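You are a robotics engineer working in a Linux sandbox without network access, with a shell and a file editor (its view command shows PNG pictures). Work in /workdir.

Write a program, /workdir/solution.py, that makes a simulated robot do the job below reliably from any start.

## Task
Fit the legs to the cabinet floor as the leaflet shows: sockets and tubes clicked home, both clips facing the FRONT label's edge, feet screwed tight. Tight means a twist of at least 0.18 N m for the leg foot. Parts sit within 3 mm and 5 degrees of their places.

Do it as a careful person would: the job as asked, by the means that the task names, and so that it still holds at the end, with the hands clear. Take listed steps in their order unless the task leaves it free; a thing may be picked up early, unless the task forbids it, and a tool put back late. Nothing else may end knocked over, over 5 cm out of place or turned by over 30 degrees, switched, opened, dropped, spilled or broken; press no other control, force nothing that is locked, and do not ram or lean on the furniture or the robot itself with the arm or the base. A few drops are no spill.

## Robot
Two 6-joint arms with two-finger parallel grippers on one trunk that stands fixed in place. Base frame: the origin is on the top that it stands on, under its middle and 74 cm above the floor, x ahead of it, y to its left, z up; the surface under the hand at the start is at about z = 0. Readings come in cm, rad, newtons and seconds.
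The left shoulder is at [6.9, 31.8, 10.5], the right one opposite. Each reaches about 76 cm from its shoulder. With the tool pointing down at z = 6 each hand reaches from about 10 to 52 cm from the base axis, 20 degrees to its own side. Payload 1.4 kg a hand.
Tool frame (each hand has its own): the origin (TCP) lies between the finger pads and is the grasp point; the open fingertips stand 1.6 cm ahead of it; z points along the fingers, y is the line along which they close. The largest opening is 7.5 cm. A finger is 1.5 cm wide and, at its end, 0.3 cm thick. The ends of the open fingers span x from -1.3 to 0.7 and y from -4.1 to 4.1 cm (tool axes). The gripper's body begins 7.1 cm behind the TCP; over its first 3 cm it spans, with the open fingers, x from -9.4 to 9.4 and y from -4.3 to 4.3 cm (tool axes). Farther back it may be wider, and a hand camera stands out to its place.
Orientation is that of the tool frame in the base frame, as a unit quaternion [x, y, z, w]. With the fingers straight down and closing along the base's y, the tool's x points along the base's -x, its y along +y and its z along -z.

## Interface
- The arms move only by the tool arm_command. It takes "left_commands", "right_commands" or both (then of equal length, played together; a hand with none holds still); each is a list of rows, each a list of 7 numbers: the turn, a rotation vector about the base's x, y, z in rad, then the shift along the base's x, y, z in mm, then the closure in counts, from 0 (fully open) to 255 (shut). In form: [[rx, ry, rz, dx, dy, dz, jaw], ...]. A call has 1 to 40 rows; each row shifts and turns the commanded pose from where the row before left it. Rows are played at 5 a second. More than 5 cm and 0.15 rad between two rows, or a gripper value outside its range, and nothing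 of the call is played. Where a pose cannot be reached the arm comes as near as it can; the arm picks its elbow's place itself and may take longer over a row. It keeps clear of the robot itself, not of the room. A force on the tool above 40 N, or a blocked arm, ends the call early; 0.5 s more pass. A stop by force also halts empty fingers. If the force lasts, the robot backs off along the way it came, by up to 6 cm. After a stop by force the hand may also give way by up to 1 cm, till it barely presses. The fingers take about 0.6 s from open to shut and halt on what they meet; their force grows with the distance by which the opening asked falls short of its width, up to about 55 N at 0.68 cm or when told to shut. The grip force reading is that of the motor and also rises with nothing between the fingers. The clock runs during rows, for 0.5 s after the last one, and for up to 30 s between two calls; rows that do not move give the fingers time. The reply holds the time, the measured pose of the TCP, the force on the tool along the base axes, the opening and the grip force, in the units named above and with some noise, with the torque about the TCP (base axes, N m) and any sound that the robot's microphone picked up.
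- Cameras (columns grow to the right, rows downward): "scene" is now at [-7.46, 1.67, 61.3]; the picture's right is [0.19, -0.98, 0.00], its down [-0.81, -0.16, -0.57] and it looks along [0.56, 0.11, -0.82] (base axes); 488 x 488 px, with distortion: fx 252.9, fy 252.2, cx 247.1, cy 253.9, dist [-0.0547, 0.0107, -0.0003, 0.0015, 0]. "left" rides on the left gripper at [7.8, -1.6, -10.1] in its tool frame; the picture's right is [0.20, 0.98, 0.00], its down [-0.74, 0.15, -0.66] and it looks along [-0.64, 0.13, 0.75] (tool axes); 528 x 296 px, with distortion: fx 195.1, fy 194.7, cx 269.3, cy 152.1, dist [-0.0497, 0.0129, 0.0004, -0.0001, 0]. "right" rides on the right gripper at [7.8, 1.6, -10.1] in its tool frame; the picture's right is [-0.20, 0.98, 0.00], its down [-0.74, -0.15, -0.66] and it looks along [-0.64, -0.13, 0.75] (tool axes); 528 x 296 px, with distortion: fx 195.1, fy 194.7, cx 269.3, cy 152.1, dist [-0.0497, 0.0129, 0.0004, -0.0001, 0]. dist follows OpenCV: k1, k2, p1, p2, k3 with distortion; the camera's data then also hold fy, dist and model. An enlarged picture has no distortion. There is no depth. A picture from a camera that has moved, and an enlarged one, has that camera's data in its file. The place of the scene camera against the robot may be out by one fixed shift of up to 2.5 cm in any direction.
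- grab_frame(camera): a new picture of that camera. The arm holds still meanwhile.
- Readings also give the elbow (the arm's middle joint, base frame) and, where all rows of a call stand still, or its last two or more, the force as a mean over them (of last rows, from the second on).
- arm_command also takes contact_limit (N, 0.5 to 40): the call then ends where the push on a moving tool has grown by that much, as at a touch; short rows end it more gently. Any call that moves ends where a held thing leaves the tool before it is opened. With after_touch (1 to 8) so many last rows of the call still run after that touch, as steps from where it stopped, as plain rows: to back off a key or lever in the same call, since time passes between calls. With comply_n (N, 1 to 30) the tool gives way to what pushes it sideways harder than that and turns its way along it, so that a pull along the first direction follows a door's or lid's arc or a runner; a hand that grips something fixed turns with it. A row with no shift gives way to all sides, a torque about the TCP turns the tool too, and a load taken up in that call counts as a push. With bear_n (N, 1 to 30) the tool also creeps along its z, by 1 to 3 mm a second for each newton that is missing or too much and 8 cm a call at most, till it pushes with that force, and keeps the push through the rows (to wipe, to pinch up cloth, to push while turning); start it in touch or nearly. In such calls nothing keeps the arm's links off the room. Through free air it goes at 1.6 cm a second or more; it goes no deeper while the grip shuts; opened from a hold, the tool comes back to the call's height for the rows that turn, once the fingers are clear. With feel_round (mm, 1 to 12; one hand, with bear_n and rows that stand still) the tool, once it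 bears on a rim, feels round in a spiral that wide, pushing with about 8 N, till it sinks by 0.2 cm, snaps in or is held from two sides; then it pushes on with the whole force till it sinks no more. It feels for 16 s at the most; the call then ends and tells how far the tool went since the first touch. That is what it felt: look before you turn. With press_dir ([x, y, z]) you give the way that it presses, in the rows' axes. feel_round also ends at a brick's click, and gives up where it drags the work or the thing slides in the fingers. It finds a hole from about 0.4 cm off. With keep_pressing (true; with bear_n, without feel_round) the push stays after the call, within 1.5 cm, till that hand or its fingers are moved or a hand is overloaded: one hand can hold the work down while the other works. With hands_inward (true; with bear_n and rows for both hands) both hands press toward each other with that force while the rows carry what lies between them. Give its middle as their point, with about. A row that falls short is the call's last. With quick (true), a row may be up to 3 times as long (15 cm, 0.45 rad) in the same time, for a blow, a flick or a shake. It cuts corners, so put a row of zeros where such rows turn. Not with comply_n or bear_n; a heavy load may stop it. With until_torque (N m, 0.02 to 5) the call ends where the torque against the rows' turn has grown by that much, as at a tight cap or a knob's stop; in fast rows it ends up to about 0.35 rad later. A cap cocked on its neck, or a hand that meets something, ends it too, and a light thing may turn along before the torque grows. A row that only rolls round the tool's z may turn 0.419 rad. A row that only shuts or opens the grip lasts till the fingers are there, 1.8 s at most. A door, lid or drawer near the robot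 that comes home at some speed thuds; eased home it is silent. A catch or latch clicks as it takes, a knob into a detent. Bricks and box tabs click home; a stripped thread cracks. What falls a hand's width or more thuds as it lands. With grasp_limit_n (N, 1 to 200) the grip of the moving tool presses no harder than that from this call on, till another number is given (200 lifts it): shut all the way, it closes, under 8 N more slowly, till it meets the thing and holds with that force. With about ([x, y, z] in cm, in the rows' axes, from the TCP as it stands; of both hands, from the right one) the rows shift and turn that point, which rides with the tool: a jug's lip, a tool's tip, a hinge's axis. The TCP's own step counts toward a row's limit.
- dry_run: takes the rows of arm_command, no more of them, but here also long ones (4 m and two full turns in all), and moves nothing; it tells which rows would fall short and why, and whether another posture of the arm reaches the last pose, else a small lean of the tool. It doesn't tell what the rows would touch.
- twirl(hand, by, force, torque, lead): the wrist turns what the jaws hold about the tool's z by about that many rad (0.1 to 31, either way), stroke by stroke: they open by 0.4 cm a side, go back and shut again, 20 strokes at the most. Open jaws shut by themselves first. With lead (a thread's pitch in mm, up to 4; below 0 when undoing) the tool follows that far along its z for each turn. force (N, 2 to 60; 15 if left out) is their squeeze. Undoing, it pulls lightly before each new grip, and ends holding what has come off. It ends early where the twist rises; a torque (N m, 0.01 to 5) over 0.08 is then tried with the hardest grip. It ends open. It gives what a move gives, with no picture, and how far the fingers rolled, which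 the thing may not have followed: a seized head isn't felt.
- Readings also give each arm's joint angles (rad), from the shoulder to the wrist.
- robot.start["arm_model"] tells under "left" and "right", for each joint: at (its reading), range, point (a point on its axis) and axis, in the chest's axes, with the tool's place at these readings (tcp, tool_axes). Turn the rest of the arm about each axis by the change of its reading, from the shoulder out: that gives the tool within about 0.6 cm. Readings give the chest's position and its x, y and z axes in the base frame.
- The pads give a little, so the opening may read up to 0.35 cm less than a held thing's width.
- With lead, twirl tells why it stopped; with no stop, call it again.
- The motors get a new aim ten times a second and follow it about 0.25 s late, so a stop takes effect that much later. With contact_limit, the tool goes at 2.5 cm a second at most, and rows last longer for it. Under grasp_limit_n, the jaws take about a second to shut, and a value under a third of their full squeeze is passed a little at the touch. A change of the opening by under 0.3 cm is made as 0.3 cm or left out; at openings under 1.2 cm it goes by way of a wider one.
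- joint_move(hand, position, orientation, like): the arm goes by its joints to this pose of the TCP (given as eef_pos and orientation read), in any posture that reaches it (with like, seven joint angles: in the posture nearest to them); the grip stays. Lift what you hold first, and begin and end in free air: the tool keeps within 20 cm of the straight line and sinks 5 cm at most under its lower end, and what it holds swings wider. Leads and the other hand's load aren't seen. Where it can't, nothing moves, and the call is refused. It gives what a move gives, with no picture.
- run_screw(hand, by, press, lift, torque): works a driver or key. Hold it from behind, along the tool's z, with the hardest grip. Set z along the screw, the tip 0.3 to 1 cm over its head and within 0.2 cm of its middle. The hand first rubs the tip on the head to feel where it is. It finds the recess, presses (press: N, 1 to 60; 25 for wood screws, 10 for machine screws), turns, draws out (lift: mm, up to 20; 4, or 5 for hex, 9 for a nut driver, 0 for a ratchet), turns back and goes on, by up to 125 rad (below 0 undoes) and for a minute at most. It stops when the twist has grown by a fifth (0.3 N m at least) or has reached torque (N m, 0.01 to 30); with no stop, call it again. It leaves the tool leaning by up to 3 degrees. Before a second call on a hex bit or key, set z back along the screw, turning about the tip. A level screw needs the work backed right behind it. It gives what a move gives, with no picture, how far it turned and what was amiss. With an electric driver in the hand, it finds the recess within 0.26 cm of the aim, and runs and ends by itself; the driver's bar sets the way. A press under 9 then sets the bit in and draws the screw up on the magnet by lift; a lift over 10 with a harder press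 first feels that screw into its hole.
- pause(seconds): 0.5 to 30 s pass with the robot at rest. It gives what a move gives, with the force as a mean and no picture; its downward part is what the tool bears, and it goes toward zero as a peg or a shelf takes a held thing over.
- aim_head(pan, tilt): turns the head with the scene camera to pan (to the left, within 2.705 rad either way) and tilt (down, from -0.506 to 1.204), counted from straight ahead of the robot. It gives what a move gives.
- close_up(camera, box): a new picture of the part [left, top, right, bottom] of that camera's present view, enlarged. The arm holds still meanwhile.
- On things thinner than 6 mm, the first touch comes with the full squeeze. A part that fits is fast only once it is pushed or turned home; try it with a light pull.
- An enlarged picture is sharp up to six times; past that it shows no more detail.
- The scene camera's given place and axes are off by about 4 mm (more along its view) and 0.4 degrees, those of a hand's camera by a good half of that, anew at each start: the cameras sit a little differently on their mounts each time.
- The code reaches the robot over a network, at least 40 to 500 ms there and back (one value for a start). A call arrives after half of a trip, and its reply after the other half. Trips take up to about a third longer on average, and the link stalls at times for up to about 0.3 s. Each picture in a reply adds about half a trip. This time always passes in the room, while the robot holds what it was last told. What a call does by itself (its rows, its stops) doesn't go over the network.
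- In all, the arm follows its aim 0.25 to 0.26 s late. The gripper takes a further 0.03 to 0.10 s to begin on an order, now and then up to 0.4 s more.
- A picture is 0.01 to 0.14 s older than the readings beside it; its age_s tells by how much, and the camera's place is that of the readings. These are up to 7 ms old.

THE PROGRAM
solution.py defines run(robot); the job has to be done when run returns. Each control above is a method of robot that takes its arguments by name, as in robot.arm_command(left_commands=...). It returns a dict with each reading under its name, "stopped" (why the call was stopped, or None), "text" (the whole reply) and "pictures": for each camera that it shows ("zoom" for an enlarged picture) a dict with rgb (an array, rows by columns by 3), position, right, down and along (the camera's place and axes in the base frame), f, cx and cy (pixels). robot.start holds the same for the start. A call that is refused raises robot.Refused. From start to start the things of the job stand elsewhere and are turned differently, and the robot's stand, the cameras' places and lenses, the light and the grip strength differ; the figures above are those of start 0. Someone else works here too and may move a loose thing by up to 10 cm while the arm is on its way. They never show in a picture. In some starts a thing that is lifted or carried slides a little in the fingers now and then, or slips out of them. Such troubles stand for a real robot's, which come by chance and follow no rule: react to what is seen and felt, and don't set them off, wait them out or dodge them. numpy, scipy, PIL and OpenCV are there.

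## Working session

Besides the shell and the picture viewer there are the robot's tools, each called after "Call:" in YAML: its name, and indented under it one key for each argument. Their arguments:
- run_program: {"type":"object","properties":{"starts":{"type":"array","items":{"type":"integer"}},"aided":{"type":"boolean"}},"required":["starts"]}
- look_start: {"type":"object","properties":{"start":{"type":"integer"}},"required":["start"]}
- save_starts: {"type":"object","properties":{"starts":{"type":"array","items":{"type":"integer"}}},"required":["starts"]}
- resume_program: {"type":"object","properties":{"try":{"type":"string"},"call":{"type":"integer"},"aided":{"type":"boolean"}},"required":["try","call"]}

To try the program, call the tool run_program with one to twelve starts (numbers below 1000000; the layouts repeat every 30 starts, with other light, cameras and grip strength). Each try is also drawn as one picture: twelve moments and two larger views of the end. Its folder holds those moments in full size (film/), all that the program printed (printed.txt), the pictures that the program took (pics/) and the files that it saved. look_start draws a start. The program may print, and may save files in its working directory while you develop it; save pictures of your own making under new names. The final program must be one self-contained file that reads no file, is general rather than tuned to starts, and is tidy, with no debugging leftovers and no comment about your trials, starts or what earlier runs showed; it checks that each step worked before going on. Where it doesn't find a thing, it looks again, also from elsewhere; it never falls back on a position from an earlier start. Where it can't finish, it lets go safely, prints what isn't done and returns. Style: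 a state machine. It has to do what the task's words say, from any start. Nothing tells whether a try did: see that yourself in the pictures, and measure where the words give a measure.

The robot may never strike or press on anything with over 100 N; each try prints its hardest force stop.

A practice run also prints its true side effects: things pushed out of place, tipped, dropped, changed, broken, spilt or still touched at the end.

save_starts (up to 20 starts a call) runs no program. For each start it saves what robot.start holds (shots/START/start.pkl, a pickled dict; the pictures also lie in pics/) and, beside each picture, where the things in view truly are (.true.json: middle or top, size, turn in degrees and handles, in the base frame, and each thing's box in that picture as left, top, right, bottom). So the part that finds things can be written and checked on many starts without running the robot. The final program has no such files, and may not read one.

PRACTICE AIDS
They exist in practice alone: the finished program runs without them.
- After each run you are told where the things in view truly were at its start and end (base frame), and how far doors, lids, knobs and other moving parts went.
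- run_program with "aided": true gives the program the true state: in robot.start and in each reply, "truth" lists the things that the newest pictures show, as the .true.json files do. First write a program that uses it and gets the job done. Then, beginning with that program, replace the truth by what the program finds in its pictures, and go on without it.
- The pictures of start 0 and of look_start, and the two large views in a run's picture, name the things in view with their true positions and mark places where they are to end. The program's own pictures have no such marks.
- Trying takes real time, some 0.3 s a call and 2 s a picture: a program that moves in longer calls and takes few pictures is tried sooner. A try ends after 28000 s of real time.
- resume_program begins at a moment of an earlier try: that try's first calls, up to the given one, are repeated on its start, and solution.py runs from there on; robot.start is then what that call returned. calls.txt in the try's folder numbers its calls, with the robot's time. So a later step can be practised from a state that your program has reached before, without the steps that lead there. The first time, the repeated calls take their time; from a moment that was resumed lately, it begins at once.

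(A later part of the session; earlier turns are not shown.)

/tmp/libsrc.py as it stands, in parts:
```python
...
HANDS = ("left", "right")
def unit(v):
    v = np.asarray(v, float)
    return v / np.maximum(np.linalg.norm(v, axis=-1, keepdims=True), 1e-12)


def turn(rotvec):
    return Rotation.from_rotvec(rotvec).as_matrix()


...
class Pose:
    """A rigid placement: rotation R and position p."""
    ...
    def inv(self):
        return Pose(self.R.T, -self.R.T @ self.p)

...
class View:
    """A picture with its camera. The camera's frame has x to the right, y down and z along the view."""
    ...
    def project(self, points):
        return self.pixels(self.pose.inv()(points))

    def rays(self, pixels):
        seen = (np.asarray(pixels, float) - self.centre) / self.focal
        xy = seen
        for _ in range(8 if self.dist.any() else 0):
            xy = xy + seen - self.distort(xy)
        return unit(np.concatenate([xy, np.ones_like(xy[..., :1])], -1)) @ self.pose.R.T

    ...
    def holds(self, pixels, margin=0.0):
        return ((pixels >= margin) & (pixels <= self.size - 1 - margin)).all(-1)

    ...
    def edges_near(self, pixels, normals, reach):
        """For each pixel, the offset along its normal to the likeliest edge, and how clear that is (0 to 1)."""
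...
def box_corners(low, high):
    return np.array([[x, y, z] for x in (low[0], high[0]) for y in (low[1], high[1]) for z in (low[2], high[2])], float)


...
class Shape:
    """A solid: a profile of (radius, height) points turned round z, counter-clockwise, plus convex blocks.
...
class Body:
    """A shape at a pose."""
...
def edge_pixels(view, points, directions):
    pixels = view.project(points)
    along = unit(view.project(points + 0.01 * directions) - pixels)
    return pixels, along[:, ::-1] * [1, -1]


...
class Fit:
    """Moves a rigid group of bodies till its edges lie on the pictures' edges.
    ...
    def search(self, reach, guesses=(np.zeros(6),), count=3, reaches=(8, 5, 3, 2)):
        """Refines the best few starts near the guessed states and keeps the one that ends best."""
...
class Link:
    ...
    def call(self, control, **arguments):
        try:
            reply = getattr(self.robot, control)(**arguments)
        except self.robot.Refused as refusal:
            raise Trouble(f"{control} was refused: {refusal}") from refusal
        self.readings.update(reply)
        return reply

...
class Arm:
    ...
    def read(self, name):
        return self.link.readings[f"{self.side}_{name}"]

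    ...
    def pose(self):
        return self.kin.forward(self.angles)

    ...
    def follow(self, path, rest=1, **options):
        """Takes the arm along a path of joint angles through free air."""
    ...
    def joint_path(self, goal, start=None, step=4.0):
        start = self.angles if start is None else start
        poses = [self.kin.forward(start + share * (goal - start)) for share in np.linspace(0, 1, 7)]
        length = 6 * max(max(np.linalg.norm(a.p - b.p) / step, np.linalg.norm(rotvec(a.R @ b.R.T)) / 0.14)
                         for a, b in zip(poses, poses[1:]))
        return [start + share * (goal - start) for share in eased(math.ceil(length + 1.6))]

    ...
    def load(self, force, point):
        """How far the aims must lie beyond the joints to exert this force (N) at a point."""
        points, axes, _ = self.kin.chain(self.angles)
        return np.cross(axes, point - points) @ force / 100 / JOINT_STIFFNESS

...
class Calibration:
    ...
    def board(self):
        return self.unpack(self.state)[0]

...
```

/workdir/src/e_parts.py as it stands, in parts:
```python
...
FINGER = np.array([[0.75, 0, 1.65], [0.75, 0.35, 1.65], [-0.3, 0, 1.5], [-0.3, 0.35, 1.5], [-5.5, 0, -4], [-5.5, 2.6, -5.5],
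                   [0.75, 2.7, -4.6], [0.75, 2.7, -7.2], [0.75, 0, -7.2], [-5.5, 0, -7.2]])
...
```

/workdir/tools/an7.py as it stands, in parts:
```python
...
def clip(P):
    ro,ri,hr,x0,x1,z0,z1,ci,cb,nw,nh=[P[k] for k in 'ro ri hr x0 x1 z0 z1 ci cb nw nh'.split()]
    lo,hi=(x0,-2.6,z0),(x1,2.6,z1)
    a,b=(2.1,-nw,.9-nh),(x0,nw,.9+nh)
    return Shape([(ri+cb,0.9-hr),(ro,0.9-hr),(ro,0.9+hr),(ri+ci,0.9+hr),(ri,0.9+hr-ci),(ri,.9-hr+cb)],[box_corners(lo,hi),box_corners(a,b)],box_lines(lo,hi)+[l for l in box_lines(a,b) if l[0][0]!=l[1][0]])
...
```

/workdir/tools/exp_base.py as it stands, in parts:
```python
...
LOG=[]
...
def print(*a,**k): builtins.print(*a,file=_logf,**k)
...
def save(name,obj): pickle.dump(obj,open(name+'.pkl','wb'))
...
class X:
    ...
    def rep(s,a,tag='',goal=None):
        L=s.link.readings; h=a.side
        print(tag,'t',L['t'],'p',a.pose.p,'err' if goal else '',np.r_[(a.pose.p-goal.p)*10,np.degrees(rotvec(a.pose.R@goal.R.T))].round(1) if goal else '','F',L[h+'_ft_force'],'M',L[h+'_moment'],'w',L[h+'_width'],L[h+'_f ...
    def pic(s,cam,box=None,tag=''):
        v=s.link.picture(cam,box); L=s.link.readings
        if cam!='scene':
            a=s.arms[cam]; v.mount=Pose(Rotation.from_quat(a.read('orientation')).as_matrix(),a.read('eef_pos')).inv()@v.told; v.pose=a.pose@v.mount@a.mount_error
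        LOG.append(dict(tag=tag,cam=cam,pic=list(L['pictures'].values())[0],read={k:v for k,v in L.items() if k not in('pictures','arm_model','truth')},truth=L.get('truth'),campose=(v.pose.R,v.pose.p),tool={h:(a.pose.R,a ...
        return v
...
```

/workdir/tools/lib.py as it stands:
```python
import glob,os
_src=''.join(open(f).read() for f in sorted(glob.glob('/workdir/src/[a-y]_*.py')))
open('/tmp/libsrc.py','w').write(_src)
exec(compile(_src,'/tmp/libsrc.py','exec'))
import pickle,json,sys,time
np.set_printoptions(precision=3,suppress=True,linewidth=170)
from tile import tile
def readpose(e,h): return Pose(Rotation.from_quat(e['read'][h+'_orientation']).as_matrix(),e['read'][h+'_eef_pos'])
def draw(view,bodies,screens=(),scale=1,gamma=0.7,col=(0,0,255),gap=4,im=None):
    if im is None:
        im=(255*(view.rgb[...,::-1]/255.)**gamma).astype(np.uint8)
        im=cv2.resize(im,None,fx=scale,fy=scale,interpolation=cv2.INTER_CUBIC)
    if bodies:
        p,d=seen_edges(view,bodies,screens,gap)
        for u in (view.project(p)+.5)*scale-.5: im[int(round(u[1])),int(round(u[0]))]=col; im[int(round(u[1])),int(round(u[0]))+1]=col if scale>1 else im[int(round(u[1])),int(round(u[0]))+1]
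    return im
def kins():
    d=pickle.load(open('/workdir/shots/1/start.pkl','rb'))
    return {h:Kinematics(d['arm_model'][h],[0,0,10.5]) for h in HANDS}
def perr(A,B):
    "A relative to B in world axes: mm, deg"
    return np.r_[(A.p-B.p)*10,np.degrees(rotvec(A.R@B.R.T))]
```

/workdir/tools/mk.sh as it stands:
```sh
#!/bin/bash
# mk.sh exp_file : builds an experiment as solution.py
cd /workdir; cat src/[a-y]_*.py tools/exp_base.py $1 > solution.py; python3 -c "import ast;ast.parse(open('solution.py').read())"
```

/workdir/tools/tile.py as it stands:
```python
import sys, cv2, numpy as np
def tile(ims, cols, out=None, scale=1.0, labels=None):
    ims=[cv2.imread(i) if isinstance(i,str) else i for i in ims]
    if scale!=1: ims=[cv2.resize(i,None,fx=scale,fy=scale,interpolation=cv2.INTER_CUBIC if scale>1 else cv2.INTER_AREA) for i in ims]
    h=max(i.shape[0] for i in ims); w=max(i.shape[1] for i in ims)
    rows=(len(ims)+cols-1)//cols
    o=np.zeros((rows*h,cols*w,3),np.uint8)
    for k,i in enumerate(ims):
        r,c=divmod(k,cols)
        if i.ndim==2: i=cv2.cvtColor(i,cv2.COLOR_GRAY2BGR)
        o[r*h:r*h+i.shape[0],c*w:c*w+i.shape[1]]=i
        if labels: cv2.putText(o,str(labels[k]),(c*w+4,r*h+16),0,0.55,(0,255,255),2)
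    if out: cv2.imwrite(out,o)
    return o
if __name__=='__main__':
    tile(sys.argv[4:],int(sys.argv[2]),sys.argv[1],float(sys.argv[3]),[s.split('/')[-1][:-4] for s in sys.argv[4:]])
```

View /workdir/view/a.png

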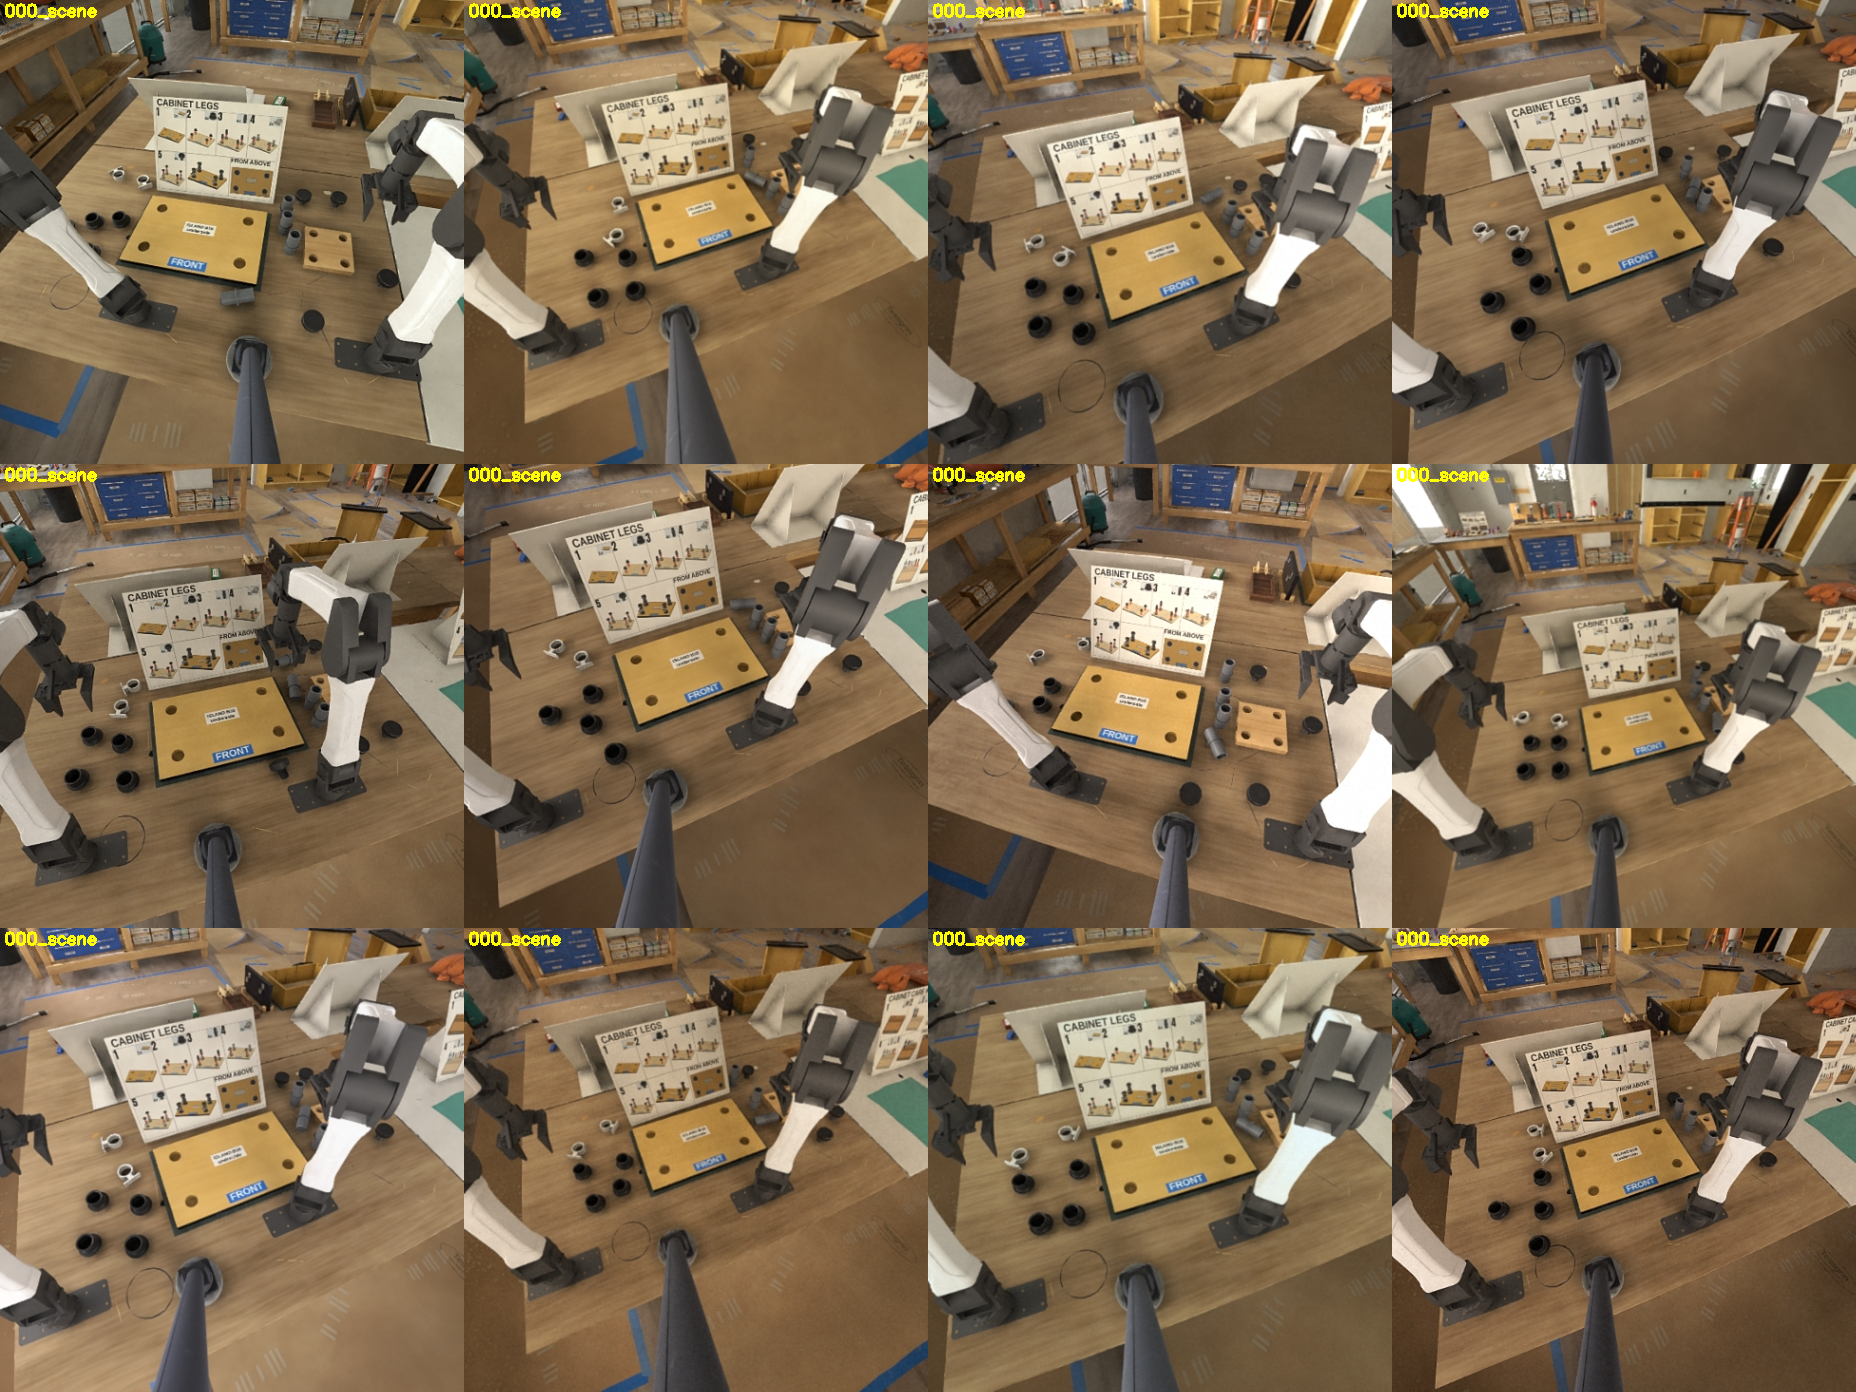

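```bash
cd /workdir/tools; cat > an9.py <<'E'
from lib import *
L=pickle.load(open('../runs/009_start14/log.pkl','rb'))
ims=[]
for e in L:
    if e['tag']=='finger':
        h=e['cam']; v=View(e['pic']); v.pose=readpose(e,h).inv()@v.told; w=e['read'][h+'_width']
        lines=[((FINGER[i]+[0,w/2,0])*[1,s,1],(FINGER[j]+[0,w/2,0])*[1,s,1]) for s in(-1,1) for i,j in((0,1),(0,2),(2,4),(0,8),(1,6))]
        ims.append(draw(v,[Body(Shape(lines=lines),Pose())],gamma=.5,scale=1.2,gap=8))
tile(ims,3,'../view/a.png')
E
python3 an9.py
```

```text
(no output)
```

View /workdir/view/a.png

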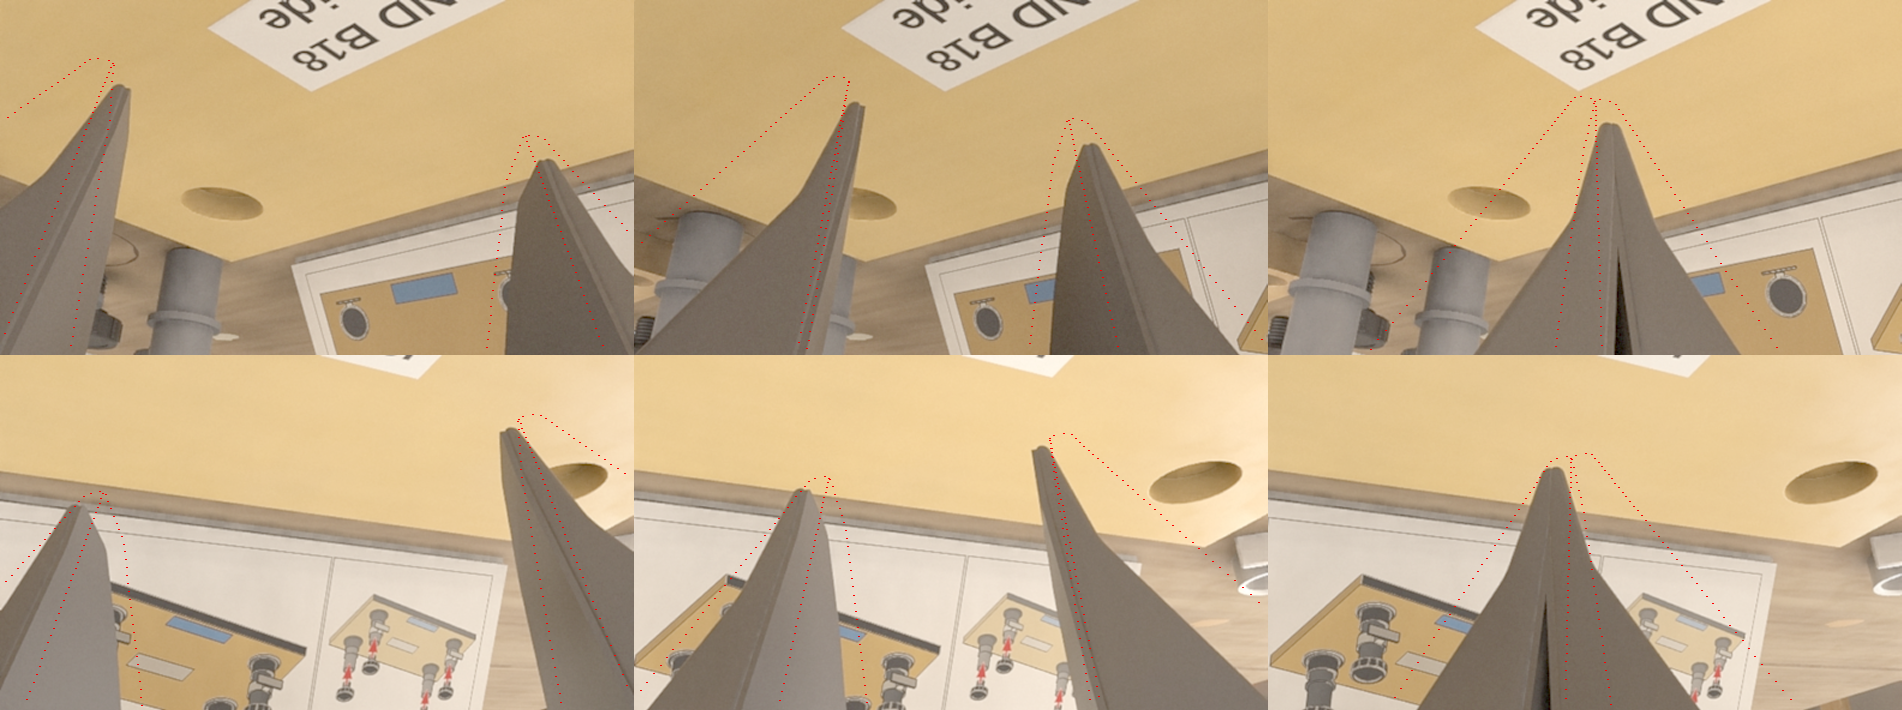

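```bash
cd /workdir/tools; cat > an10.py <<'E'
from lib import *
L=[e for e in pickle.load(open('../runs/009_start14/log.pkl','rb')) if e['tag']=='finger']
G={}
for e in L:
    h=e['cam']; v=View(e['pic']); v.pose=readpose(e,h).inv()@v.told; G.setdefault('z'+h,[]).append((v,e['read'][h+'_width']))
for s in range(20):
    d=pickle.load(open(f'../shots/{s}/start.pkl','rb'))
    for h in HANDS:
        v=View(d['pictures'][h]); v.pose=readpose(dict(read=d),h).inv()@v.told; G[f'{s}{h}']=[(v,d[h+'_width'])]
V=G['zleft']
sA=-1 if V[0][0].project(np.array([0,-3.,0]))[0]<V[0][0].project(np.array([0,3.,0]))[0] else 1
obs=dict(T=[(0,1,125,86),(0,-1,545,160),(1,1,224,103),(1,-1,455,144),(2,1,338,123),(2,-1,344,123)],
 K=[(0,1,42,178),(0,-1,590,225),(1,1,170,193),(1,-1,497,218),(2,1,307,217),(2,-1,390,232)],
 I=[(0,1,128,140),(0,-1,518,205),(1,-1,433,190)])
P={}
for k,o in obs.items():
    r=least_squares(lambda p:np.concatenate([V[i][0].project((p+[0,V[i][1]/2,0])*[1,s*sA,1])-np.array([u,w])/1.2 for i,s,u,w in o]),[0,0,0.]); P[k]=r.x; print(k,r.x,r.fun.round(1))
def on_plane(i,s,u,w,axis,val):
    v=V[i][0]; r=v.rays(np.array([u,w])/1.2); val=(val+V[i][1]/2)*s*sA if axis==1 else val
    p=v.pose.p+r*(val-v.pose.p[axis])/r[axis]; return p*[1,s*sA,1]-[0,V[i][1]/2,0]
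print('B',on_plane(2,1,205,355,0,P['K'][0]),on_plane(2,-1,475,355,0,P['K'][0]),'J',on_plane(0,1,85,355,1,P['I'][1]),on_plane(0,-1,505,355,1,P['I'][1]))
E
python3 an10.py
```

```text
T [ 1.248 -0.137  0.133] [-18.2  -2.9   1.1  -0.3  -5.9  -0.9  -8.1  -2.    3.8   1.  -15.2  -1.5]
K [ 0.875  0.426 -1.618] [ -6.1 -11.6   6.5  23.3  -6.5  -7.7  -6.8  14.5  -3.9  -8.9 -25.3 -13.8]
I [ 0.944 -0.599 -0.818] [ -5.6  -0.6   6.    0.6 -11.9  -1.8]
B [ 0.875  1.522 -4.529] [ 0.875  1.795 -3.984] J [-1.249 -0.599 -3.098] [-0.782 -0.599 -2.44 ]
```

```bash
cd /workdir/tools; python3 - <<'E'
s=open('an10.py').read()
s=s[:s.index("P={}")]+'''
def res(x):
    P=dict(zip('TKI',x[:9].reshape(3,3))); M=Pose(turn([0,0,x[10]]),[0,x[9],0])
    return np.concatenate([V[i][0].project(M((P[k]+[0,V[i][1]/2,0])*[1,s*sA,1]))-np.array([u,w])/1.2 for k,o in obs.items() for i,s,u,w in o]+[[P['I'][1]*30]])
r=least_squares(res,np.zeros(11)); print(r.x,r.fun.round(1))
P=dict(zip('TKI',r.x[:9].reshape(3,3))); M=Pose(turn([0,0,r.x[10]]),[0,r.x[9],0])
def on_plane(i,s,u,w,axis,val):
    v=V[i][0]; r=v.rays(np.array([u,w])/1.2)@M.R; val=(val+V[i][1]/2)*s*sA if axis==1 else val; o=M.inv()(v.pose.p)
    p=o+r*(val-o[axis])/r[axis]; return p*[1,s*sA,1]-[0,V[i][1]/2,0]
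print('B',on_plane(2,1,205,355,0,P['K'][0]),on_plane(2,-1,475,355,0,P['K'][0]),'J',on_plane(0,1,85,355,1,P['I'][1]),on_plane(0,-1,505,355,1,P['I'][1]))
'''
open('an10.py','w').write(s)
E
python3 an10.py
```

```text
[ 0.594  0.049  1.169  0.138  0.69  -0.701 -0.604 -0.014  1.258  0.317 -0.036] [ -3.    5.2   1.2  -6.   -0.    2.9  -1.5  -4.    0.4   0.2  -0.    0.8  12.   -2.4   7.4  16.9   0.1  -3.    1.3  11.6  -8.6  -9.   -7.6 -12.4  -2.    5.6   1.3  -4.3
  -1.5  -1.9  -0.4]
B [ 0.138  1.815 -3.884] [ 0.138  1.824 -3.39 ] J [-2.259 -0.014 -2.216] [-2.678 -0.014 -0.869]
```

```bash
cd /workdir/tools; python3 - <<'E'
s=open('an10.py').read()
s=s[:s.index("V=G['zleft']")]+'''
def verts(x):
    return np.array([[x[0],0,x[1]],[x[2],x[3],x[4]],[x[5],x[6],-0.4],[x[7],0,x[8]],[x[9],0,-1.0]])
E_=[(0,1,2),(1,2,7),(0,3,5),(3,4,7)]
def pts(x,w):
    v=verts(x)+[0,w/2,0]; P=[];D=[]
    for s in(-1,1):
        for i,j,n in E_:
            if w<1 and i!=1 and j!=1: continue
            t=(np.arange(n)[:,None]+.5)/n; P.append((v[i]+t*(v[j]-v[i]))*[1,s,1]); D.append(np.tile(unit(v[j]-v[i])*[1,s,1],(n,1)))
    return np.vstack(P),np.vstack(D)
def shape(x,w):
    v=verts(x)+[0,w/2,0]
    return Shape(lines=[(v[i]*[1,s,1],v[j]*[1,s,1]) for s in(-1,1) for i,j,n in E_])
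x=np.array([.6,1.2,.6,.18,1.2,.5,.6,-.6,1.25,-2.2])
keys=list(G); SL=np.array([.25,.25,.25,.006,.006,.006])
def mot(v,m): F=Pose(None,v.pose.p); return F@Pose(turn(m[3:]),m[:3])@F.inv()
M={}
for k in keys:
    v,w=G[k][0]; f=Fit([v],[Body(shape(x,w),Pose())],Pose(None,v.pose.p),SL); f.edges=lambda view,f=f,w=w: pts(x,w)
    f.search(30 if k[0]=='z' else 12,reaches=(5,3,2)); M[k]=f.state
for it,reach in enumerate((4,4,3,3,2,2,2,2)):
    obs=[]
    for gi,k in enumerate(keys):
        for v,w in G[k]:
            p,d=pts(x,w); T=mot(v,M[k]); px,n=edge_pixels(v,T(p),d@T.R.T); R_=reach*(2.5 if k[0]=='z' else 1); off,cl=v.edges_near(px,n,R_)
            obs.append((gi,v,w,px+n*off[:,None],n,np.sqrt(cl)*(1.5 if k[0]=='z' else 1)*v.holds(px,3)))
    def res(z):
        m=z[10:].reshape(-1,6)
        return np.concatenate([((v.project(mot(v,m[gi])(pts(z[:10],w)[0]))-t)*n).sum(1)*c*2 for gi,v,w,t,n,c in obs]+[(m/SL).ravel()*.7])
    z0=np.r_[x,np.concatenate([M[k] for k in keys])]
    from scipy.sparse import lil_matrix
    S=lil_matrix((len(res(z0)),len(z0))); r0=0
    for gi,v,w,t,n,c in obs: S[r0:r0+len(t),:10]=1; S[r0:r0+len(t),10+6*gi:16+6*gi]=1; r0+=len(t)
    for i in range(6*len(keys)): S[r0+i,10+i]=1
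    r=least_squares(res,z0,jac_sparsity=S,loss='soft_l1',max_nfev=8,x_scale='jac'); x=r.x[:10]; M=dict(zip(keys,r.x[10:].reshape(-1,6)))
    print(it,r.cost,x)
print(verts(x))
A=np.array([M[k] for k in keys]); print('left mean',A[0::2].mean(0),A[0::2].std(0)); print('right mean',A[1::2].mean(0),A[1::2].std(0)); print(M['zleft'],M['14left'],M['zright'],M['14right'])
ims=[]
for k in ('zleft','zright'):
    for v,w in G[k]: ims.append(draw(v,[Body(shape(x,w),mot(v,M[k]))],gamma=.5,scale=1,gap=5))
tile(ims,3,'../view/a.png')
'''
open('an10.py','w').write(s)
E
python3 an10.py
```

```text
0 825.979510933706 [ 0.572  1.492  0.684  0.211  1.342  0.655  0.562 -0.533  1.502 -2.562]
1 792.0788741912684 [ 0.542  1.532  0.671  0.219  1.369  0.712  0.503 -0.57   1.525 -2.597]
2 663.3231219144996 [ 0.539  1.547  0.672  0.219  1.38   0.714  0.505 -0.578  1.529 -2.594]
3 649.0653219316611 [ 0.538  1.577  0.684  0.215  1.405  0.736  0.499 -0.577  1.552 -2.601]
4 587.9342012025459 [ 0.538  1.56   0.687  0.214  1.387  0.745  0.489 -0.578  1.529 -2.571]
5 585.4904190262544 [ 0.536  1.56   0.687  0.214  1.39   0.746  0.487 -0.582  1.526 -2.575]
6 574.9636894542865 [ 0.536  1.558  0.687  0.214  1.391  0.745  0.489 -0.579  1.524 -2.576]
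7 573.6040136618057 [ 0.535  1.562  0.688  0.213  1.392  0.746  0.489 -0.579  1.527 -2.58 ]
[[ 0.535  0.     1.562]
 [ 0.688  0.213  1.392]
 [ 0.746  0.489 -0.4  ]
 [-0.579  0.     1.527]
 [-2.58   0.    -1.   ]]
left mean [ 0.031 -0.083 -0.075 -0.007 -0.    -0.001] [0.197 0.121 0.179 0.004 0.001 0.003]
right mean [-0.025  0.043  0.101  0.01   0.     0.   ] [0.229 0.147 0.257 0.013 0.003 0.004]
[-0.113  0.071 -0.081 -0.019 -0.003 -0.008] [-0.043  0.193 -0.217 -0.009 -0.001 -0.002] [-0.057 -0.016 -0.146  0.021  0.013  0.01 ] [ 0.139 -0.2   -0.157  0.008  0.002  0.003]
```

View /workdir/view/a.png

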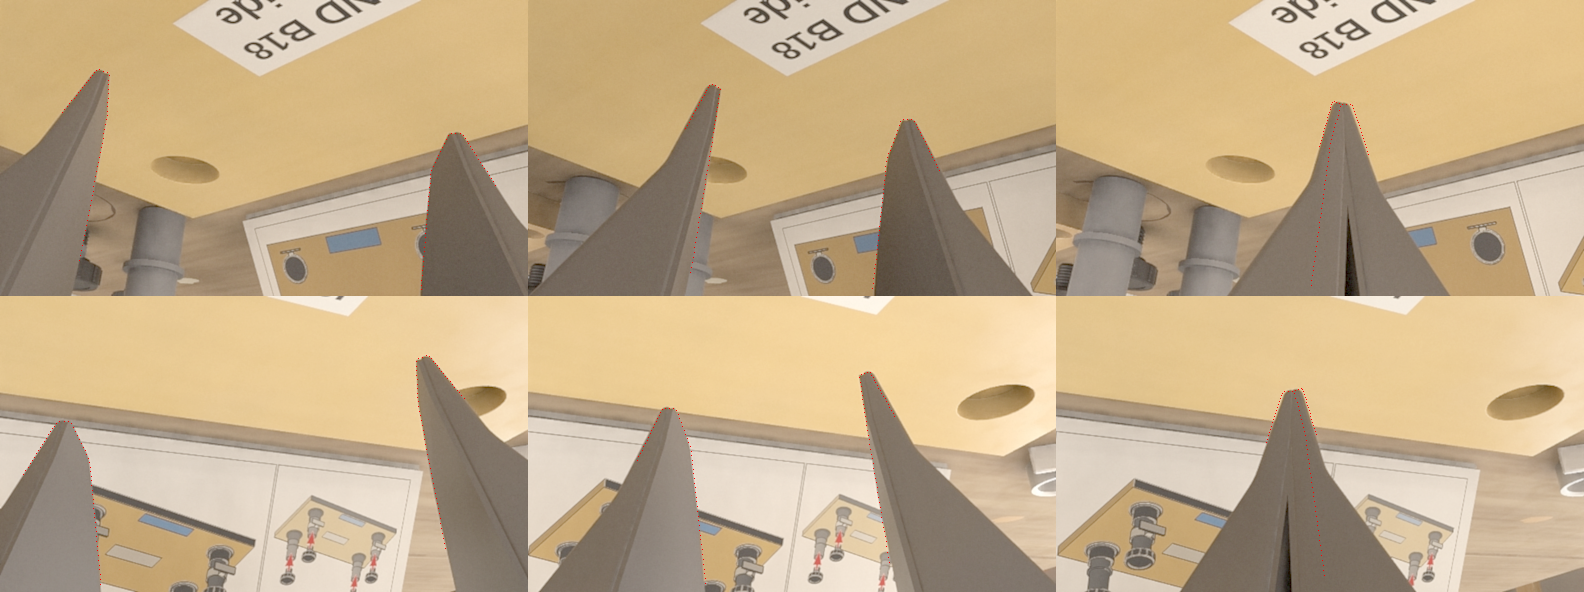

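```bash
cd /workdir; cat > exp/e10.py <<'E'
def run(robot):
    x=X(robot); B=x.board.p
    for a in x.arms.values():
        q=a.angles; q1=q+[0,-.5,.1,0,0,0]; q2=np.array([0,-1.2,1.3,1.2,0,0])
        a.follow(a.joint_path(q1)+a.joint_path(q2,q1)); x.rep(a,'rest')
    x.link.call('aim_head',pan=0,tilt=0.95); x.pic('scene',tag='wide')
    def aim(p):
        d=np.array(p)-[-7,0,61]; x.link.call('aim_head',pan=math.atan2(d[1],d[0]),tilt=min(1.2,math.atan2(-d[2],np.hypot(*d[:2])))); return x.pic('scene',tag='wide')
    def box(v,lo,hi,tag):
        px=v.project(box_corners(lo,hi)); l,h=px.min(0),px.max(0); c=(l+h)/2; k=min((h-l).max()/2,243); c=np.clip(c,k,488-k)
        x.pic('scene',[*(c-k),*(c+k)],tag)
    v=aim(B); box(v,B-[16,23,0],B+[16,23,0],'board'); box(v,B+[12,-28,0],B+[38,28,26],'leaflet')
    for dy in (-20,20,-56,56):
        v=aim([30,B[1]+dy,0])
        for cx in (14,48): box(v,[cx-20,B[1]+dy-21,0],[cx+20,B[1]+dy+21,5],'tile')
    print(x.link.readings['t']); save('log',LOG)
E
tools/mk.sh exp/e10.py
```

```text
(no output)
```

Call:
run_program:
  starts: [0,2,3,10,12,15,17,18]
  aided: true

```text
start 0: the program ran to its end; ended at 26 s after 26 calls; force stops 0; side effects: none; picture: runs/017_start0/film.png
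truly, at the start (base frame, cm): cabinet floor middle [32.0, 21.0, 1.1], turned -90.0 degrees; toe kick clip middle [51.9, 47.6, 0.9], turned -55.0 degrees; toe kick clip middle [54.1, 59.2, 0.9], turned 138.0 degrees; leg socket middle [19.4, 50.9, 1.9], turned 71.0 degrees; leg tube middle [14.5, 5.3, 2.1], turned 108.0 degrees; leg foot middle [26.4, -33.5, 2.3], turned 7.0 degrees; leg socket middle [27.1, 64.6, 1.9], turned -88.0 degrees; leg tube middle [32.5, -7.3, 4.4], turned -105.0 degrees; leg foot middle [11.2, -13.7, 2.3], turned 25.0 degrees; leg socket middle [32.8, 47.3, 1.9], turned -88.0 degrees; leg tube middle [39.4, -4.9, 4.4], turned -99.0 degrees; leg foot middle [53.2, -10.2, 2.3], turned 92.0 degrees; leg socket middle [30.7, 55.7, 1.9], turned -69.0 degrees; leg tube middle [45.8, -4.8, 4.4], turned -89.0 degrees; leg foot middle [54.5, -21.9, 2.3], turned 148.0 degrees; foot holder middle [34.5, -18.5, 1.1], turned -90.0 degrees
truly, at the end (base frame, cm): cabinet floor middle [32.0, 21.0, 1.1], turned -90.0 degrees; toe kick clip middle [51.9, 47.6, 0.9], turned -55.0 degrees; toe kick clip middle [54.1, 59.2, 0.9], turned 138.0 degrees; leg socket middle [19.4, 50.9, 1.9], turned 71.0 degrees; leg tube middle [14.5, 5.3, 2.1], turned 108.0 degrees; leg socket middle [27.1, 64.6, 1.9], turned -88.0 degrees; leg socket middle [32.8, 47.3, 1.9], turned -88.0 degrees; leg socket middle [30.7, 55.7, 1.9], turned -69.0 degrees

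start 2: the program ran to its end; ended at 23 s after 26 calls; force stops 0; side effects: none; picture: runs/017_start2/film.png
truly, at the start (base frame, cm): cabinet floor middle [32.0, -19.0, 1.1], turned -90.0 degrees; toe kick clip middle [46.9, 7.9, 0.9], turned -84.0 degrees; toe kick clip middle [33.7, 11.4, 0.9], turned -148.0 degrees; leg socket middle [13.3, 9.1, 1.9], turned -4.0 degrees; leg tube middle [23.8, -46.2, 4.4], turned -84.0 degrees; leg foot middle [23.1, -70.6, 2.3], turned 13.0 degrees; leg socket middle [15.0, 19.6, 1.9], turned -115.0 degrees; leg tube middle [31.8, -45.9, 4.4], turned -95.0 degrees; leg foot middle [52.1, -70.6, 2.3], turned -129.0 degrees; leg socket middle [24.4, 9.1, 1.9], turned -17.0 degrees; leg tube middle [40.0, -44.0, 2.1], turned 26.0 degrees; leg foot middle [61.4, -51.7, 2.3], turned 11.0 degrees; leg socket middle [29.1, 22.0, 1.9], turned -76.0 degrees; leg tube middle [49.8, -45.6, 4.4], turned -83.0 degrees; leg foot middle [20.7, -59.0, 2.3], turned 74.0 degrees; foot holder middle [34.5, -58.5, 1.1], turned -90.0 degrees
truly, at the end (base frame, cm): cabinet floor middle [32.0, -19.0, 1.1], turned -90.0 degrees; toe kick clip middle [46.9, 7.9, 0.9], turned -84.0 degrees; toe kick clip middle [33.7, 11.4, 0.9], turned -148.0 degrees; leg socket middle [13.3, 9.1, 1.9], turned -4.0 degrees; leg socket middle [15.0, 19.6, 1.9], turned -115.0 degrees; leg socket middle [24.4, 9.1, 1.9], turned -17.0 degrees; leg socket middle [29.1, 22.0, 1.9], turned -76.0 degrees

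start 3: the program ran to its end; ended at 28 s after 26 calls; force stops 0; side effects: none; picture: runs/017_start3/film.png
truly, at the start (base frame, cm): cabinet floor middle [32.0, -19.0, 1.1], turned -90.0 degrees; toe kick clip middle [44.4, 10.1, 0.9], turned 40.0 degrees; toe kick clip middle [53.9, 18.0, 0.9], turned -170.0 degrees; leg socket middle [18.5, 8.4, 1.9], turned -102.0 degrees; leg tube middle [24.8, -45.8, 4.4], turned -86.0 degrees; leg foot middle [10.5, -47.8, 2.3], turned 24.0 degrees; leg socket middle [24.2, 18.6, 1.9], turned -157.0 degrees; leg tube middle [32.6, -44.6, 4.4], turned -97.0 degrees; leg foot middle [50.6, -57.8, 2.3], turned 69.0 degrees; leg socket middle [30.0, 9.1, 1.9], turned -90.0 degrees; leg tube middle [39.0, -45.7, 4.4], turned -87.0 degrees; leg foot middle [22.6, -63.9, 2.3], turned 124.0 degrees; leg socket middle [36.1, 18.7, 1.9], turned -90.0 degrees; leg tube middle [50.8, -45.9, 2.1], turned 100.0 degrees; leg foot middle [50.2, -69.9, 2.3], turned 161.0 degrees; foot holder middle [34.5, -58.5, 1.1], turned -90.0 degrees
truly, at the end (base frame, cm): cabinet floor middle [32.0, -19.0, 1.1], turned -90.0 degrees; toe kick clip middle [44.4, 10.1, 0.9], turned 40.0 degrees; toe kick clip middle [53.9, 18.0, 0.9], turned -170.0 degrees; leg socket middle [18.5, 8.4, 1.9], turned -102.0 degrees; leg socket middle [24.2, 18.6, 1.9], turned -157.0 degrees; leg socket middle [30.0, 9.1, 1.9], turned -90.0 degrees; leg socket middle [36.1, 18.7, 1.9], turned -90.0 degrees

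start 10: the program ran to its end; ended at 30 s after 26 calls; force stops 0; side effects: none; picture: runs/017_start10/film.png
truly, at the start (base frame, cm): cabinet floor middle [32.0, -9.0, 1.1], turned -90.0 degrees; toe kick clip middle [54.1, 17.5, 0.9], turned -164.0 degrees; toe kick clip middle [45.5, 20.9, 0.9], turned -107.0 degrees; leg socket middle [20.8, 19.1, 1.9], turned -77.0 degrees; leg tube middle [25.0, -36.2, 4.4], turned -89.0 degrees; leg foot middle [13.5, -20.0, 2.0], turned 30.0 degrees; leg socket middle [24.7, 32.1, 1.9], turned -67.0 degrees; leg tube middle [31.4, -36.7, 4.4], turned -103.0 degrees; leg foot middle [13.9, -42.4, 2.3], turned -116.0 degrees; leg socket middle [32.4, 20.4, 1.9], turned 173.0 degrees; leg tube middle [38.6, -34.2, 2.1], turned 164.0 degrees; leg foot middle [15.6, -54.4, 2.3], turned 24.0 degrees; leg socket middle [37.0, 29.1, 1.9], turned -99.0 degrees; leg tube middle [51.3, -36.9, 2.1], turned -77.0 degrees; leg foot middle [54.4, -49.1, 2.3], turned 11.0 degrees; foot holder middle [34.5, -48.5, 1.1], turned -90.0 degrees
truly, at the end (base frame, cm): cabinet floor middle [32.0, -9.0, 1.1], turned -90.0 degrees; toe kick clip middle [54.1, 17.5, 0.9], turned -164.0 degrees; toe kick clip middle [45.5, 20.9, 0.9], turned -107.0 degrees; leg socket middle [20.8, 19.1, 1.9], turned -77.0 degrees; leg socket middle [24.7, 32.1, 1.9], turned -67.0 degrees; leg socket middle [32.4, 20.4, 1.9], turned 173.0 degrees; leg socket middle [37.0, 29.1, 1.9], turned -99.0 degrees

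start 12: the program ran to its end; ended at 27 s after 26 calls; force stops 0; side effects: none; picture: runs/017_start12/film.png
truly, at the start (base frame, cm): cabinet floor middle [32.0, 21.0, 1.1], turned -90.0 degrees; toe kick clip middle [56.3, 48.0, 0.9], turned 109.0 degrees; toe kick clip middle [45.9, 62.2, 0.9], turned -130.0 degrees; leg socket middle [25.9, 48.2, 1.9], turned -93.0 degrees; leg tube middle [25.6, -5.8, 2.1], turned 28.0 degrees; leg foot middle [36.8, -32.3, 2.3], turned 102.0 degrees; leg socket middle [16.3, 51.6, 1.9], turned -66.0 degrees; leg tube middle [33.1, -6.7, 4.4], turned -87.0 degrees; leg foot middle [54.1, -16.6, 2.3], turned -56.0 degrees; leg socket middle [33.6, 48.8, 1.9], turned -91.0 degrees; leg tube middle [39.1, -6.1, 4.4], turned -89.0 degrees; leg foot middle [9.9, -1.4, 2.3], turned -124.0 degrees; leg socket middle [22.6, 60.2, 1.9], turned -97.0 degrees; leg tube middle [51.1, -6.3, 4.4], turned -107.0 degrees; leg foot middle [13.4, -17.2, 2.3], turned 13.0 degrees; foot holder middle [34.5, -18.5, 1.1], turned -90.0 degrees
truly, at the end (base frame, cm): cabinet floor middle [32.0, 21.0, 1.1], turned -90.0 degrees; toe kick clip middle [56.3, 48.0, 0.9], turned 109.0 degrees; toe kick clip middle [45.9, 62.2, 0.9], turned -130.0 degrees; leg socket middle [25.9, 48.2, 1.9], turned -93.0 degrees; leg socket middle [16.3, 51.6, 1.9], turned -66.0 degrees; leg socket middle [33.6, 48.8, 1.9], turned -91.0 degrees; leg socket middle [22.6, 60.2, 1.9], turned -97.0 degrees

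start 15: the program ran to its end; ended at 22 s after 26 calls; force stops 0; side effects: none; picture: runs/017_start15/film.png
truly, at the start (base frame, cm): cabinet floor middle [32.0, -19.0, 1.1], turned -90.0 degrees; toe kick clip middle [41.9, 10.6, 0.9], turned -68.0 degrees; toe kick clip middle [47.1, 24.6, 0.9], turned -163.0 degrees; leg socket middle [21.7, 11.1, 1.9], turned -113.0 degrees; leg tube middle [24.0, -46.9, 2.1], turned -33.0 degrees; leg foot middle [52.6, -57.4, 2.3], turned 96.0 degrees; leg socket middle [24.3, 21.8, 1.9], turned -89.0 degrees; leg tube middle [33.0, -45.6, 4.4], turned -95.0 degrees; leg foot middle [27.4, -71.5, 2.3], turned -151.0 degrees; leg socket middle [31.9, 10.9, 1.9], turned -105.0 degrees; leg tube middle [39.4, -45.6, 4.4], turned -89.0 degrees; leg foot middle [10.1, -44.4, 2.3], turned 19.0 degrees; leg socket middle [34.3, 20.2, 1.9], turned -76.0 degrees; leg tube middle [47.8, -49.8, 4.4], turned -101.0 degrees; foot holder middle [34.5, -58.5, 1.1], turned -90.0 degrees; leg leaflet middle [60.2, -23.8, 13.3], turned -90.0 degrees
truly, at the end (base frame, cm): cabinet floor middle [32.0, -19.0, 1.1], turned -90.0 degrees; toe kick clip middle [41.9, 10.6, 0.9], turned -68.0 degrees; toe kick clip middle [47.1, 24.6, 0.9], turned -163.0 degrees; leg socket middle [21.7, 11.1, 1.9], turned -113.0 degrees; leg socket middle [24.3, 21.8, 1.9], turned -89.0 degrees; leg socket middle [31.9, 10.9, 1.9], turned -105.0 degrees; leg socket middle [34.3, 20.2, 1.9], turned -76.0 degrees

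start 17: the program ran to its end; ended at 33 s after 26 calls; force stops 0; side effects: none; picture: runs/017_start17/film.png
truly, at the start (base frame, cm): cabinet floor middle [32.0, -19.0, 1.1], turned -90.0 degrees; toe kick clip middle [51.1, 9.0, 0.9], turned -36.0 degrees; toe kick clip middle [44.3, 21.0, 0.9], turned -120.0 degrees; leg socket middle [23.9, 9.7, 1.9], turned -85.0 degrees; leg tube middle [21.2, -48.8, 4.4], turned -92.0 degrees; leg foot middle [55.8, -52.4, 2.3], turned 1.0 degrees; leg socket middle [21.9, 18.3, 1.9], turned -68.0 degrees; leg tube middle [30.3, -45.7, 2.1], turned 80.0 degrees; leg foot middle [15.2, -59.7, 2.3], turned 35.0 degrees; leg socket middle [32.8, 6.8, 1.9], turned -61.0 degrees; leg tube middle [38.8, -45.8, 4.4], turned -62.0 degrees; leg foot middle [22.0, -71.2, 2.3], turned -18.0 degrees; leg socket middle [34.4, 20.4, 1.9], turned 158.0 degrees; leg tube middle [53.9, -44.6, 4.4], turned -90.0 degrees; leg foot middle [39.8, -72.5, 2.3], turned -111.0 degrees; foot holder middle [34.5, -58.5, 1.1], turned -90.0 degrees
truly, at the end (base frame, cm): cabinet floor middle [32.0, -19.0, 1.1], turned -90.0 degrees; toe kick clip middle [51.1, 9.0, 0.9], turned -36.0 degrees; toe kick clip middle [44.3, 21.0, 0.9], turned -120.0 degrees; leg socket middle [23.9, 9.7, 1.9], turned -85.0 degrees; leg socket middle [21.9, 18.3, 1.9], turned -68.0 degrees; leg socket middle [32.8, 6.8, 1.9], turned -61.0 degrees; leg socket middle [34.4, 20.4, 1.9], turned 158.0 degrees

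start 18: the program ran to its end; ended at 24 s after 26 calls; force stops 0; side effects: none; picture: runs/017_start18/film.png
truly, at the start (base frame, cm): cabinet floor middle [32.0, -19.0, 1.1], turned -90.0 degrees; toe kick clip middle [49.8, 8.7, 0.9], turned -28.0 degrees; toe kick clip middle [45.2, 23.9, 0.9], turned -130.0 degrees; leg socket middle [21.8, 11.0, 1.9], turned -79.0 degrees; leg foot middle [57.1, -65.7, 2.3], turned -29.0 degrees; leg socket middle [22.1, 19.1, 1.9], turned -93.0 degrees; leg tube middle [33.1, -44.8, 2.1], turned 23.0 degrees; leg foot middle [22.4, -59.0, 2.3], turned -64.0 degrees; leg socket middle [34.8, 7.5, 1.9], turned -94.0 degrees; leg tube middle [39.0, -45.8, 4.4], turned -90.0 degrees; leg foot middle [28.1, -72.5, 2.3], turned -78.0 degrees; leg socket middle [35.2, 22.8, 1.9], turned -87.0 degrees; leg tube middle [48.4, -46.3, 4.4], turned -84.0 degrees; leg foot middle [55.1, -54.3, 2.3], turned 0.0 degrees; foot holder middle [30.9, -57.8, 1.1], turned -95.0 degrees
truly, at the end (base frame, cm): cabinet floor middle [32.0, -19.0, 1.1], turned -90.0 degrees; toe kick clip middle [49.8, 8.7, 0.9], turned -28.0 degrees; toe kick clip middle [45.2, 23.9, 0.9], turned -130.0 degrees; leg socket middle [21.8, 11.0, 1.9], turned -79.0 degrees; leg socket middle [22.1, 19.1, 1.9], turned -93.0 degrees; leg socket middle [34.8, 7.5, 1.9], turned -94.0 degrees; leg socket middle [35.2, 22.8, 1.9], turned -87.0 degrees
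```

```bash
cd /workdir; ls runs; cat runs/017*/log.txt; cd tools; cat > an11.py <<'E'
from lib import *
L=pickle.load(open(glob.glob('../runs/%s*/log.pkl'%sys.argv[1])[0],'rb'))
tile([e['pic']['rgb'][...,::-1] for e in L if e['tag']!='wide' or e is L[0] or e is L[1]],4,'../view/a.png',0.9)
E
python3 an11.py 018
```

```text
002_start1
003_start0
004_start0
005_start14
006_start14
007_start14
008_start14
009_start14
010_start1
011_start1
012_start1
013_start1
014_start1
015_start1
016_start1
017_start0
017_start10
017_start12
017_start15
017_start17
017_start18
017_start2
017_start3
rest t 6.5 p [ 3.77 30.07 47.23]   F [2.1, -0.4, 0.2] M [0.03, 0.11, 0.07] w 7.49 0.1 []
rest t 12.0 p [  3.72 -30.52  47.26]   F [1.4, -2.6, 0.9] M [0.08, 0.05, -0.02] w 7.49 0.0 []
25.6
rest t 5.7 p [ 3.93 30.27 47.23]   F [1.1, -0.2, -0.6] M [-0.05, 0.08, 0.0] w 7.49 0.0 []
rest t 11.4 p [  3.64 -30.02  47.36]   F [-2.2, 0.6, 4.2] M [0.1, 0.13, 0.08] w 7.49 0.1 []
28.2
rest t 5.0 p [18.62 38.6  41.59]   F [0.6, -0.7, -3.3] M [0.02, 0.16, 0.08] w 7.49 0.1 ["left hand out of reach, approached as far as the arm can: row 17 (row 17: the arm can't take that pose from this posture; short by 2.7 cm and 0.105 rad)"]
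rest t 10.7 p [  3.5  -30.01  47.4 ]   F [-0.6, -1.7, 2.1] M [0.07, 0.09, -0.04] w 7.49 0.1 []
26.2
rest t 5.3 p [ 3.92 29.99 47.23]   F [0.1, -0.4, 1.2] M [0.03, 0.09, -0.02] w 7.5 0.0 []
rest t 10.9 p [  3.78 -29.91  47.34]   F [1.9, 1.3, 0.8] M [-0.08, 0.07, -0.05] w 7.5 0.1 []
21.9
rest t 6.0 p [ 3.67 30.51 47.23]   F [1.2, 1.6, 0.7] M [-0.07, 0.12, 0.05] w 7.5 0.1 []
rest t 12.4 p [  3.8  -30.05  47.1 ]   F [2.0, 0.2, -0.9] M [-0.05, 0.13, -0.1] w 7.5 0.0 []
31.5
rest t 6.0 p [ 3.76 30.25 47.35]   F [0.4, 0.5, 0.9] M [-0.11, 0.12, 0.04] w 7.5 0.0 []
rest t 11.7 p [  3.77 -30.03  47.33]   F [1.1, 1.8, 0.3] M [-0.08, 0.08, -0.09] w 7.5 0.0 []
23.7
rest t 5.4 p [ 3.84 29.93 47.39]   F [1.4, -0.9, -0.2] M [0.02, 0.07, -0.09] w 7.5 0.0 []
rest t 10.9 p [  3.72 -29.81  47.25]   F [1.7, 2.0, 0.2] M [-0.08, 0.07, -0.01] w 7.5 0.1 []
22.3
rest t 5.6 p [ 3.84 30.21 47.44]   F [1.0, -0.3, 1.1] M [-0.08, 0.07, 0.03] w 7.51 0.1 []
rest t 11.6 p [  3.85 -29.68  47.16]   F [1.0, 1.7, 1.5] M [-0.11, 0.1, 0.05] w 7.51 0.2 []
27.1Traceback (most recent call last):
  File "/workdir/tools/an11.py", line 2, in <module>
    L=pickle.load(open(glob.glob('../runs/%s*/log.pkl'%sys.argv[1])[0],'rb'))
                       ~~~~~~~~~~~~~~~~~~~~~~~~~~~~~~~~~~~~~~~~~~~~^^^
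IndexError: list index out of range
```

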